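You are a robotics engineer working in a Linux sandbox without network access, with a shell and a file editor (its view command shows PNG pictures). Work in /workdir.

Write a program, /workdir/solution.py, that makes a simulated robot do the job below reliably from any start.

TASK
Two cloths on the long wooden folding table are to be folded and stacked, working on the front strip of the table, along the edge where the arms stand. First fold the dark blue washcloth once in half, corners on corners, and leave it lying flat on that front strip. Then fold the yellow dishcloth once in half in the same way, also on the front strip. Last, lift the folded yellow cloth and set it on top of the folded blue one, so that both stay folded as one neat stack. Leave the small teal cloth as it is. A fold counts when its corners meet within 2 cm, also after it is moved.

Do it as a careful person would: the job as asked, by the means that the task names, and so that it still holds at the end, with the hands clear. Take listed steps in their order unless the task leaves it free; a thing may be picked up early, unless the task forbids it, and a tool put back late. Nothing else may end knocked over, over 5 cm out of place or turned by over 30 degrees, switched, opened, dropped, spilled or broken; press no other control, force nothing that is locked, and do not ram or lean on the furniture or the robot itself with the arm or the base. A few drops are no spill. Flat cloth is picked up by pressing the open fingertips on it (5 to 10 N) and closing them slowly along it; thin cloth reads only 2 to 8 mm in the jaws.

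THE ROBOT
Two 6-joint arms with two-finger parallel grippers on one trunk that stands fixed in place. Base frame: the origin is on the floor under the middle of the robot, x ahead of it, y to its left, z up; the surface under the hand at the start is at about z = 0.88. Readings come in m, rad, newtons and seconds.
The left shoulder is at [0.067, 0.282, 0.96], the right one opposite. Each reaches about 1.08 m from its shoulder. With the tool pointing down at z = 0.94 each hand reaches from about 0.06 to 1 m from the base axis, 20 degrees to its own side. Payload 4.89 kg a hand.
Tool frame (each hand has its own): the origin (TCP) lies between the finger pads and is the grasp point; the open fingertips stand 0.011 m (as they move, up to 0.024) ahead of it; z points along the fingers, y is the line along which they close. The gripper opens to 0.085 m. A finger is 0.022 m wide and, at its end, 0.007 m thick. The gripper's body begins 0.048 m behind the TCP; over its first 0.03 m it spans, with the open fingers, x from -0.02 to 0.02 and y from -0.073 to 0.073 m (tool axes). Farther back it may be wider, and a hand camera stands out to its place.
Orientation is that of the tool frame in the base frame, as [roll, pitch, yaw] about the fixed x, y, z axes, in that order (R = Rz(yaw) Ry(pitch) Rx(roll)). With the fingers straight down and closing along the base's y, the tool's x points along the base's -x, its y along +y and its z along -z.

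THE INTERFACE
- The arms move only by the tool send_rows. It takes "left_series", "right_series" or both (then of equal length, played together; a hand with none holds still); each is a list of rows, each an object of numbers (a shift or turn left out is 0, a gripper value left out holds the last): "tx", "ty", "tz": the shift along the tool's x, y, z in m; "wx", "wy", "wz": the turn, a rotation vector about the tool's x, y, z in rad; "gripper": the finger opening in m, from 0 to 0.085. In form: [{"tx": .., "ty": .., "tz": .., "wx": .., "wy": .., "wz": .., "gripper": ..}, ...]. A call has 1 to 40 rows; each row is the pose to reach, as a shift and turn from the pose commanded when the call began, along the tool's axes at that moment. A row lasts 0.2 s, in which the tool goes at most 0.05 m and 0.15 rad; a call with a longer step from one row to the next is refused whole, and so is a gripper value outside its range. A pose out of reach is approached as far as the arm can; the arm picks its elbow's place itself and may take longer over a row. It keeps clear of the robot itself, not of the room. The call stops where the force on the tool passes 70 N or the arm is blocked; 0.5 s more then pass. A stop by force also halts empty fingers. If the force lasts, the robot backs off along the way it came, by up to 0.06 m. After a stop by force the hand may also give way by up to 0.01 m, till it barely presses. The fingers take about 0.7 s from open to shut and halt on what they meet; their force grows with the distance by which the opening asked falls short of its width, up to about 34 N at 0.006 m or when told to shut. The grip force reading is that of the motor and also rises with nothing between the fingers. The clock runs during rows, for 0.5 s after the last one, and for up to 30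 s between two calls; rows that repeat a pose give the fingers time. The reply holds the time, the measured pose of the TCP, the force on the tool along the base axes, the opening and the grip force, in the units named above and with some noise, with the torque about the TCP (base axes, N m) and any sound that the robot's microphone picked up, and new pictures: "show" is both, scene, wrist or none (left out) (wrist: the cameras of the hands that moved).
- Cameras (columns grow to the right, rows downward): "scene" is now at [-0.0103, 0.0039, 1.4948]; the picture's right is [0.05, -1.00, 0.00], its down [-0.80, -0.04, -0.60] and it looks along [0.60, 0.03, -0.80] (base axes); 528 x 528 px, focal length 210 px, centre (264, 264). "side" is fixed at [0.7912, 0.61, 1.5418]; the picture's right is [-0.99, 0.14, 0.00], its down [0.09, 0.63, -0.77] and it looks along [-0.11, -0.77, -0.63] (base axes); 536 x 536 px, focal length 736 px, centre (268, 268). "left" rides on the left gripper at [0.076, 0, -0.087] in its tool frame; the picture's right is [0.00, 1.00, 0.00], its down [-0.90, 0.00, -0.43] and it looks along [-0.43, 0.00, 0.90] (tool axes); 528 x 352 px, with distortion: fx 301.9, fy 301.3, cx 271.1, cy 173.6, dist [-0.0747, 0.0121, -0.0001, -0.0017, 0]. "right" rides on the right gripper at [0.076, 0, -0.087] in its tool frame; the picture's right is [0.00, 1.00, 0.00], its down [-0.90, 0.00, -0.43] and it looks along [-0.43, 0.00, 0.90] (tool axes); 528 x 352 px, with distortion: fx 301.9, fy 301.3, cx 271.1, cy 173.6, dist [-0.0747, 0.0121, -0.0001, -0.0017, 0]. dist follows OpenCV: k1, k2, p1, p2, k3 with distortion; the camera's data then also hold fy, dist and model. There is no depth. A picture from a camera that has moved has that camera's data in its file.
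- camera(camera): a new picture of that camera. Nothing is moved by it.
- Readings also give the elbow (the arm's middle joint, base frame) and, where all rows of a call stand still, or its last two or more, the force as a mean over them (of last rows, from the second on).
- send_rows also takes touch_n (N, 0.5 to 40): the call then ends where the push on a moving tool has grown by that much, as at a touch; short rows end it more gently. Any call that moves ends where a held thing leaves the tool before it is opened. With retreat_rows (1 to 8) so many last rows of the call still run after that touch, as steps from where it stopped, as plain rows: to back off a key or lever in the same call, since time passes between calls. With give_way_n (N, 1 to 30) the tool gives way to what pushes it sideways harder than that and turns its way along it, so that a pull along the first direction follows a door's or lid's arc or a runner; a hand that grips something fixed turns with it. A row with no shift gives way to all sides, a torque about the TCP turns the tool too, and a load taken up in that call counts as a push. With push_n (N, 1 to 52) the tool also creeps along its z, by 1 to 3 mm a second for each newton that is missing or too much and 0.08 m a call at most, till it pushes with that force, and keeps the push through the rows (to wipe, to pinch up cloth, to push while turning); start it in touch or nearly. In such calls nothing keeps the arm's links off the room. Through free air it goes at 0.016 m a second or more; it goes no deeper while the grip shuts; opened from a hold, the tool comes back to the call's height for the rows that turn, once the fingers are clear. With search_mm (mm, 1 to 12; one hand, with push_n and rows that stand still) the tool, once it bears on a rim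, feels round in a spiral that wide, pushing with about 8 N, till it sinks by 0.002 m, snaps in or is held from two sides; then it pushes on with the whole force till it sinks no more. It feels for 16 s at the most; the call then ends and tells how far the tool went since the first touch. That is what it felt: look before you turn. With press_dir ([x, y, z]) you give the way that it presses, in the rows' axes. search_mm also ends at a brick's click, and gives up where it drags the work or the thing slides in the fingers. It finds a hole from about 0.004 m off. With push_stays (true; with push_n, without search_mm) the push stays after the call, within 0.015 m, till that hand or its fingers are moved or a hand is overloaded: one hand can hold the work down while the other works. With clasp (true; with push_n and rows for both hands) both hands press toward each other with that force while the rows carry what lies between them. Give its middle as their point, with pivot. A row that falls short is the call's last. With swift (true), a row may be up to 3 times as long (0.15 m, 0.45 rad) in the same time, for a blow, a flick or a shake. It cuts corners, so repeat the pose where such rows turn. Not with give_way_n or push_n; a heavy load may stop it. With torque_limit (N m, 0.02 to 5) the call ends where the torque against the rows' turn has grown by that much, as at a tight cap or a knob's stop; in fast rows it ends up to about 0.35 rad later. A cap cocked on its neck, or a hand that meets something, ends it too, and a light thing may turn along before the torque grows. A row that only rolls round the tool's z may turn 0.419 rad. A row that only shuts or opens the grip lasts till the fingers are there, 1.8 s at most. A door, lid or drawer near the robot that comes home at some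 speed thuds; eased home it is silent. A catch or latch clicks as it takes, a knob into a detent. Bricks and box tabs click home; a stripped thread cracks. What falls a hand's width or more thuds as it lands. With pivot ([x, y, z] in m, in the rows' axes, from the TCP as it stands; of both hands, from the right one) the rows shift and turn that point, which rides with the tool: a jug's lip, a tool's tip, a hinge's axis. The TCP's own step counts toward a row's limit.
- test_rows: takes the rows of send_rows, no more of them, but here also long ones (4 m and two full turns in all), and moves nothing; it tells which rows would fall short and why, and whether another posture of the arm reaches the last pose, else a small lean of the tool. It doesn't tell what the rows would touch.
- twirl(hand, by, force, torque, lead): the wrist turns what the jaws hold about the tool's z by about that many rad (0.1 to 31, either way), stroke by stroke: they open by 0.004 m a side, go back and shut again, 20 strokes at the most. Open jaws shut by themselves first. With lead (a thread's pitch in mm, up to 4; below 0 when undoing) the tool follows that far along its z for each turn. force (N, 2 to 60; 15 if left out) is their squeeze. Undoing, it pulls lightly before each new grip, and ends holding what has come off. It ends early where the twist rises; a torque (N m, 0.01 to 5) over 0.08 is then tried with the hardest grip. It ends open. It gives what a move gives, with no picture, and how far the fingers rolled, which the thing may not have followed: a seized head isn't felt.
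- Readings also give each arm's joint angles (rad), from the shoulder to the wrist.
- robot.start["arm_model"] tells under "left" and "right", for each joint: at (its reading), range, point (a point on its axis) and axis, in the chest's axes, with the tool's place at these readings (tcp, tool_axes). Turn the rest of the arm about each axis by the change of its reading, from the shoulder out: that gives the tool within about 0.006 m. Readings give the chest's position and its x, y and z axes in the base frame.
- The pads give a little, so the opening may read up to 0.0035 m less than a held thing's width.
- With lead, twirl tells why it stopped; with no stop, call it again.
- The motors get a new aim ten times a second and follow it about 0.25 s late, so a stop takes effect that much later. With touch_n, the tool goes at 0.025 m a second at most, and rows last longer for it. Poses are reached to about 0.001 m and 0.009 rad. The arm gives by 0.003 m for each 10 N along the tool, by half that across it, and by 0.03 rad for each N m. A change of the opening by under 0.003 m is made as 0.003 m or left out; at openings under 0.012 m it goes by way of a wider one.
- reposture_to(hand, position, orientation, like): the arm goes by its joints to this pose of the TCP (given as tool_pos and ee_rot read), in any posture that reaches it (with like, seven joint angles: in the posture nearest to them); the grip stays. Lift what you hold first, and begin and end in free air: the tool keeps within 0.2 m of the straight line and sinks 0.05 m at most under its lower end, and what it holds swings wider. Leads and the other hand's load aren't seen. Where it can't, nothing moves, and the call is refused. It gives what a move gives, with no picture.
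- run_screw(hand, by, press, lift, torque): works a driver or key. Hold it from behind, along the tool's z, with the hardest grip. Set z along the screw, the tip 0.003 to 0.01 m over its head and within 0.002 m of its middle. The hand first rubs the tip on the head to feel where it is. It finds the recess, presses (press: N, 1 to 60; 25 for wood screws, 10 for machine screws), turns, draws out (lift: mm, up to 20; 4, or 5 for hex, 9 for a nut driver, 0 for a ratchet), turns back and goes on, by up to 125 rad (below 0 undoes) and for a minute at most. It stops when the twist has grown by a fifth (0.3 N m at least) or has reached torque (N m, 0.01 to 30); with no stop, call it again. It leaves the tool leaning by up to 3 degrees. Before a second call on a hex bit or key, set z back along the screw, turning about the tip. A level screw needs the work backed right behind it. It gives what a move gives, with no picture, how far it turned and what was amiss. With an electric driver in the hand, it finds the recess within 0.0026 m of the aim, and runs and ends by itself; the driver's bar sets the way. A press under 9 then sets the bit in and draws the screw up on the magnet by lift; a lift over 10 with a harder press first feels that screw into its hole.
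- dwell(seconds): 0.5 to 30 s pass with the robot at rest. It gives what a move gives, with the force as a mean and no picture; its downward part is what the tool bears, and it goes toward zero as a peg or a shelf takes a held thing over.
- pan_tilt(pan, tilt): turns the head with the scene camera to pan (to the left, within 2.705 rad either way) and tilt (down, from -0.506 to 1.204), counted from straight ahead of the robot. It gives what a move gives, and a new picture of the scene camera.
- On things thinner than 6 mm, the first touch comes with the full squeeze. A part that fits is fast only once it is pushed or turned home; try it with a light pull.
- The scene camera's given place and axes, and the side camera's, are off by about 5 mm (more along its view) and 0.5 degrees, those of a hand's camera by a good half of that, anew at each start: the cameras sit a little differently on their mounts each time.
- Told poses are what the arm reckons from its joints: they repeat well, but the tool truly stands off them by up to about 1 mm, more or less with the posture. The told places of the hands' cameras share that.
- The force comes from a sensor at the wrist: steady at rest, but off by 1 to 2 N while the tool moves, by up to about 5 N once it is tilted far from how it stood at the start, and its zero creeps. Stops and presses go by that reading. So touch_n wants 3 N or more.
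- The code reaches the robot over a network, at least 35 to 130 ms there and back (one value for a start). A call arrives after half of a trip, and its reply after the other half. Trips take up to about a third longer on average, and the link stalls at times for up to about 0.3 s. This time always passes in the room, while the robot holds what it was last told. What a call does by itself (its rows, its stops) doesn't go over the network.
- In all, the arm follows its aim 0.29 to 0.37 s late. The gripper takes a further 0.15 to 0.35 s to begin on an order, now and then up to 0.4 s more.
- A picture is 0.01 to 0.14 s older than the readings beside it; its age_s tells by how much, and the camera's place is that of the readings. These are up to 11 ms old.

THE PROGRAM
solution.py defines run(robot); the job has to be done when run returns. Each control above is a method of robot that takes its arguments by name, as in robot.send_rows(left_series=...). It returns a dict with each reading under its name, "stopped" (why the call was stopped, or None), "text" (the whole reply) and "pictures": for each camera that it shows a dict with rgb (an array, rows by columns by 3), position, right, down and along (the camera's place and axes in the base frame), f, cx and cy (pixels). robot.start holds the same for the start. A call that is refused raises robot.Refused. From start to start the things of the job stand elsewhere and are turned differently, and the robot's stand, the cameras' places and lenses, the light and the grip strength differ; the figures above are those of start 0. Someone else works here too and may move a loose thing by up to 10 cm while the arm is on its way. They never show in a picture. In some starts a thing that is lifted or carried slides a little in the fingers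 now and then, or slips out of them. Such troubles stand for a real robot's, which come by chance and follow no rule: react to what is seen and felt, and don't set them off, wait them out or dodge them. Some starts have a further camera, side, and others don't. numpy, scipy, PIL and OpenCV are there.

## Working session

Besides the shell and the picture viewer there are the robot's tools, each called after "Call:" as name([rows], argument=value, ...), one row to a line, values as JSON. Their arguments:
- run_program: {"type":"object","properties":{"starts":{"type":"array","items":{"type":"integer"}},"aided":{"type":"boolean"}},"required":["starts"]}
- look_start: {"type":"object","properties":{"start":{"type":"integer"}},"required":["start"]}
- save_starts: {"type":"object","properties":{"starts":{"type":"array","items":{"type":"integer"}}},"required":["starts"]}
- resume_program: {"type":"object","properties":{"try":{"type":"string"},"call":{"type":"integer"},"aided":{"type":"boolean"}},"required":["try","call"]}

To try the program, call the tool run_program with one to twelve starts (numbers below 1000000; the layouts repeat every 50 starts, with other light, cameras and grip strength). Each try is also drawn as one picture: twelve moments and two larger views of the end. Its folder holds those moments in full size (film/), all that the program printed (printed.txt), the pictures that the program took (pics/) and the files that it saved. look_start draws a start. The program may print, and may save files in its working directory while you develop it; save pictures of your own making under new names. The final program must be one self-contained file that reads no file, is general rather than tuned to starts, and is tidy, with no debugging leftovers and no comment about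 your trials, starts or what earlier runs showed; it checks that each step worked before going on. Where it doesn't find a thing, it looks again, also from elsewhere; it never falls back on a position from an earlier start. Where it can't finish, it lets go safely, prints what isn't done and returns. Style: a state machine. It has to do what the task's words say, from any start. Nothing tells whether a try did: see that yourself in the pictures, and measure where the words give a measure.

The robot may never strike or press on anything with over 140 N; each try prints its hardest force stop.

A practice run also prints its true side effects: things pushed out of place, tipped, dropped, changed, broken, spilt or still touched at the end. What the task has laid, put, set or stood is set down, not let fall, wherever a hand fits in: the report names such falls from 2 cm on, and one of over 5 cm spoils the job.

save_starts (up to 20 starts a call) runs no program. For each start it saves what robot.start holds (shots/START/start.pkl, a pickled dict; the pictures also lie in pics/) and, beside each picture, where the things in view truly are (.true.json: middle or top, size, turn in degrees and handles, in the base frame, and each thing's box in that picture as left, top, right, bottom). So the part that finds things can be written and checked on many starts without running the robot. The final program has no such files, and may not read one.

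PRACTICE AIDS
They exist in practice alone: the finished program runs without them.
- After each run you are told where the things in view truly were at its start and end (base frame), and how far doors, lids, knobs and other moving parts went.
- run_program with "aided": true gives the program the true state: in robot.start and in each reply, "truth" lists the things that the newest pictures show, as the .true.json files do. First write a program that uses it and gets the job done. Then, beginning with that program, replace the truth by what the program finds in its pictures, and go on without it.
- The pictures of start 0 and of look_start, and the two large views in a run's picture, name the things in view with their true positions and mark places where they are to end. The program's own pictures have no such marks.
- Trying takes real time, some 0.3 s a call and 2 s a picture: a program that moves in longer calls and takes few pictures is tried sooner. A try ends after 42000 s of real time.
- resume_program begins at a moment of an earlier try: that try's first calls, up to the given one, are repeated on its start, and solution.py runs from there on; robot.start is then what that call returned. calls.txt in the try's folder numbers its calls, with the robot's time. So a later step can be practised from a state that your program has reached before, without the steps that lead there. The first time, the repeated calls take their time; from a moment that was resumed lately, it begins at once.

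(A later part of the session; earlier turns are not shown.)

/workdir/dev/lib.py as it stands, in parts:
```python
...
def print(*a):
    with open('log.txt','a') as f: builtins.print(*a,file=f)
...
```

```bash
cd /workdir; python3 - <<'E'
import numpy as np, glob, cv2
D={32:([[0.525,0.085,0.883],[0.533,-0.113,0.883],[0.528,-0.11,0.895],[0.525,0.085,0.889]],[[0.532,0.071,0.895],[0.539,-0.096,0.892],[0.538,-0.092,0.901],[0.537,0.072,0.905]]),
33:([[0.423,0.085,0.883],[0.43,-0.112,0.883],[0.429,-0.112,0.895],[0.421,0.084,0.89]],[[0.434,0.066,0.894],[0.448,-0.101,0.892],[0.438,-0.097,0.9],[0.439,0.067,0.903]]),
34:([[0.423,0.084,0.883],[0.433,-0.113,0.883],[0.422,-0.11,0.893],[0.416,0.084,0.888]],[[0.426,0.07,0.894],[0.432,-0.098,0.892],[0.428,-0.092,0.902],[0.431,0.072,0.903]]),
35:([[0.475,0.135,0.883],[0.482,-0.062,0.883],[0.48,-0.06,0.894],[0.473,0.136,0.895]],[[0.486,0.113,0.892],[0.503,-0.054,0.892],[0.486,-0.05,0.898],[0.482,0.115,0.902]]),
36:([[0.422,0.135,0.883],[0.435,-0.062,0.883],[0.424,-0.059,0.893],[0.416,0.135,0.889]],[[0.43,0.122,0.894],[0.442,-0.045,0.892],[0.439,-0.047,0.901],[0.425,0.116,0.902]]),
37:([[0.422,0.134,0.883],[0.431,-0.063,0.883],[0.424,-0.059,0.893],[0.419,0.134,0.893]],[[0.434,0.119,0.895],[0.442,-0.048,0.892],[0.436,-0.045,0.901],[0.441,0.118,0.904]]),
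38:([[0.426,0.136,0.883],[0.429,-0.062,0.883],[0.432,-0.063,0.894],[0.428,0.133,0.89]],[[0.431,0.12,0.893],[0.44,-0.047,0.893],[0.44,-0.046,0.902],[0.433,0.118,0.903]]),
39:([[0.524,0.134,0.883],[0.531,-0.063,0.883],[0.525,-0.059,0.895],[0.526,0.137,0.891]],[[0.539,0.121,0.894],[0.543,-0.047,0.892],[0.541,-0.046,0.901],[0.544,0.118,0.903]]),
40:([[0.473,0.136,0.883],[0.479,-0.062,0.883],[0.478,-0.061,0.894],[0.474,0.135,0.891]],[[0.472,0.113,0.892],[0.493,-0.053,0.893],[0.489,-0.047,0.901],[0.478,0.117,0.903]]),
41:([[0.471,0.133,0.883],[0.48,-0.064,0.883],[0.478,-0.06,0.895],[0.476,0.135,0.891]],[[0.486,0.116,0.894],[0.499,-0.05,0.893],[0.49,-0.045,0.903],[0.482,0.116,0.903]]),
42:([[0.475,0.086,0.883],[0.482,-0.111,0.883],[0.479,-0.11,0.895],[0.475,0.086,0.894]],[[0.49,0.073,0.892],[0.494,-0.095,0.892],[0.494,-0.094,0.901],[0.492,0.07,0.902]]),
43:([[0.423,0.185,0.883],[0.431,-0.012,0.883],[0.425,-0.01,0.894],[0.42,0.186,0.895]],[[0.437,0.168,0.892],[0.448,0.001,0.892],[0.439,0.005,0.901],[0.432,0.169,0.901]])}
for s,(b,y) in D.items():
    o=[]
    for c in (np.array(b),np.array(y)):
        o+=[np.linalg.norm(c[0]-c[3])*1000,np.linalg.norm(c[1]-c[2])*1000]
    print(s,np.round(o,1))
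tiles=[]
for d in sorted(glob.glob('runs/028_start*')):
    l=sorted(glob.glob(d+'/pics/*left.png'))[-1]; r=sorted(glob.glob(d+'/pics/*right.png'))[-1]
    a=cv2.imread(l)[0:260,150:400]; b=cv2.imread(r)[0:260,150:400]
    t=np.hstack([a,b]); cv2.putText(t,d[-2:],(4,20),0,0.7,(0,0,255),2); tiles.append(t)
cv2.imwrite('/tmp/ends028.png',np.vstack([np.hstack(tiles[i:i+3]) for i in range(0,12,3)]))
E
for d in runs/028_start*; do echo -n "$d: "; awk '{printf "%s", substr($4,1,1)}' $d/calls.txt; echo " $(cat $d/printed.txt)"; done; cmp solution.py runs/028_start43/solution.py && echo same
```

```text
32 [ 6.  13.3 11.2  9.9]
33 [ 7.3 12.  10.3 13.4]
34 [ 8.6 15.2 10.5 12.3]
35 [12.2 11.4 11.  18.5]
36 [ 8.5 15.2 11.2  9.7]
37 [10.4 12.8 11.4 11.2]
38 [ 7.9 11.4 10.4  9.1]
39 [ 8.8 14.  10.7  9.3]
40 [ 8.1 11.1 13.2 10.8]
41 [ 9.6 12.8  9.8 14.4]
42 [11.  12.4 10.6  9.1]
43 [12.4 12.7 10.3 13.3]
runs/028_start32: scsccsccsssssssssssccscsssssssscsccsccsssssssssssccscsccsccssssssssssssccsssssccs 
runs/028_start33: scsccsccssssssssssssccscsssssssscsccsccsssssssssssccscsccsccsssssssccsssssccs 
runs/028_start34: scsccsccsssssssssssccscsssssssscsccsccsssssssssssccscsccsccssssssssssssccsssssccs 
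runs/028_start35: scsccsccsssssssssssccscssssssscsccsccsssssssssssccscsccsccsssssssccsssssccs 
runs/028_start36: scsccsccsssssssssssccscsssssssscsccsccsssssssssssccscsccsccsssssssccsssssccs 
runs/028_start37: scsccsccsssssssssssccscsssssssscsccsccsssssssssssccscsccsccsssssssccsssssccs 
runs/028_start38: scsccsccsssssssssssccscsssssssscsccsccsssssssssssccscsccsccssssssssssssccsssssccs 
runs/028_start39: scsccsccsssssssssssccscssssssssscsccsccsssssssssssssccscsccsccsssssssccsssssccs 
runs/028_start40: scsccsccsssssssssssccscssssssscsccsccsssssssssssccscsccsccssssssssssssccsssssccs 
runs/028_start41: scsccsccsssssssssssccscsssssssscsccsccsssssssssssccscsccsccsssssssccsssssccs 
runs/028_start42: scsccsccsssssssssssccscsssssssscsccsccsssssssssssccscsccsccsssssssccsssssccs 
runs/028_start43: scsccsccsssssssssssccscsssssssscsccsccssssssssssssccscsccsccsssssssccsssssccs 
same
```

View /tmp/ends028.png

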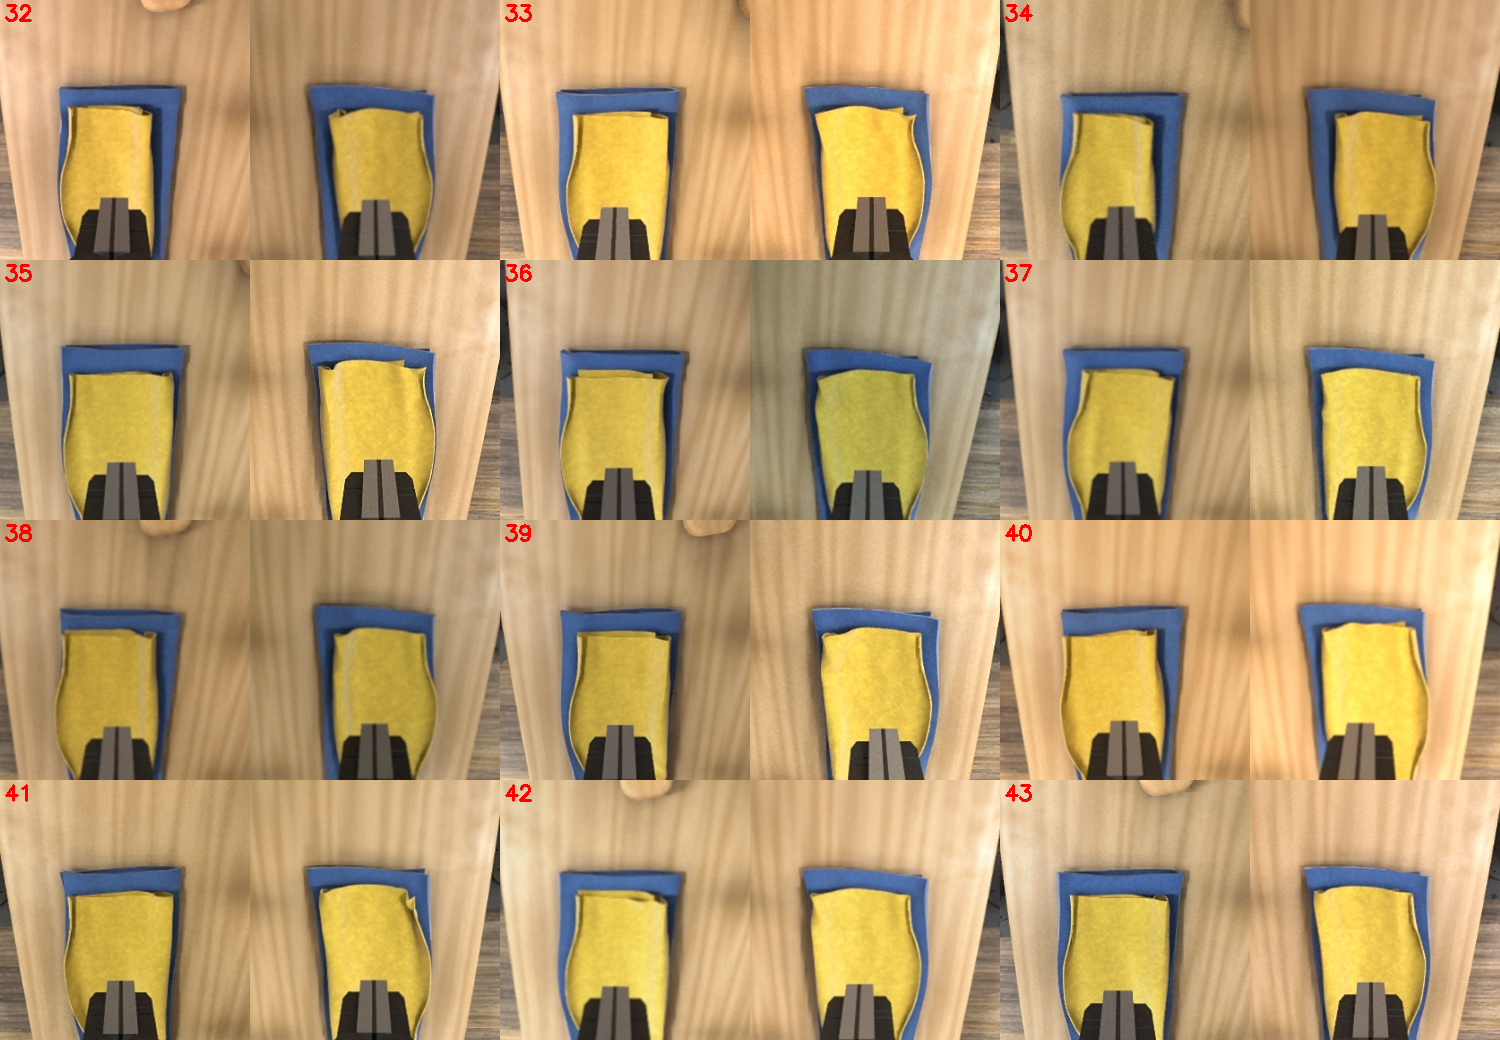

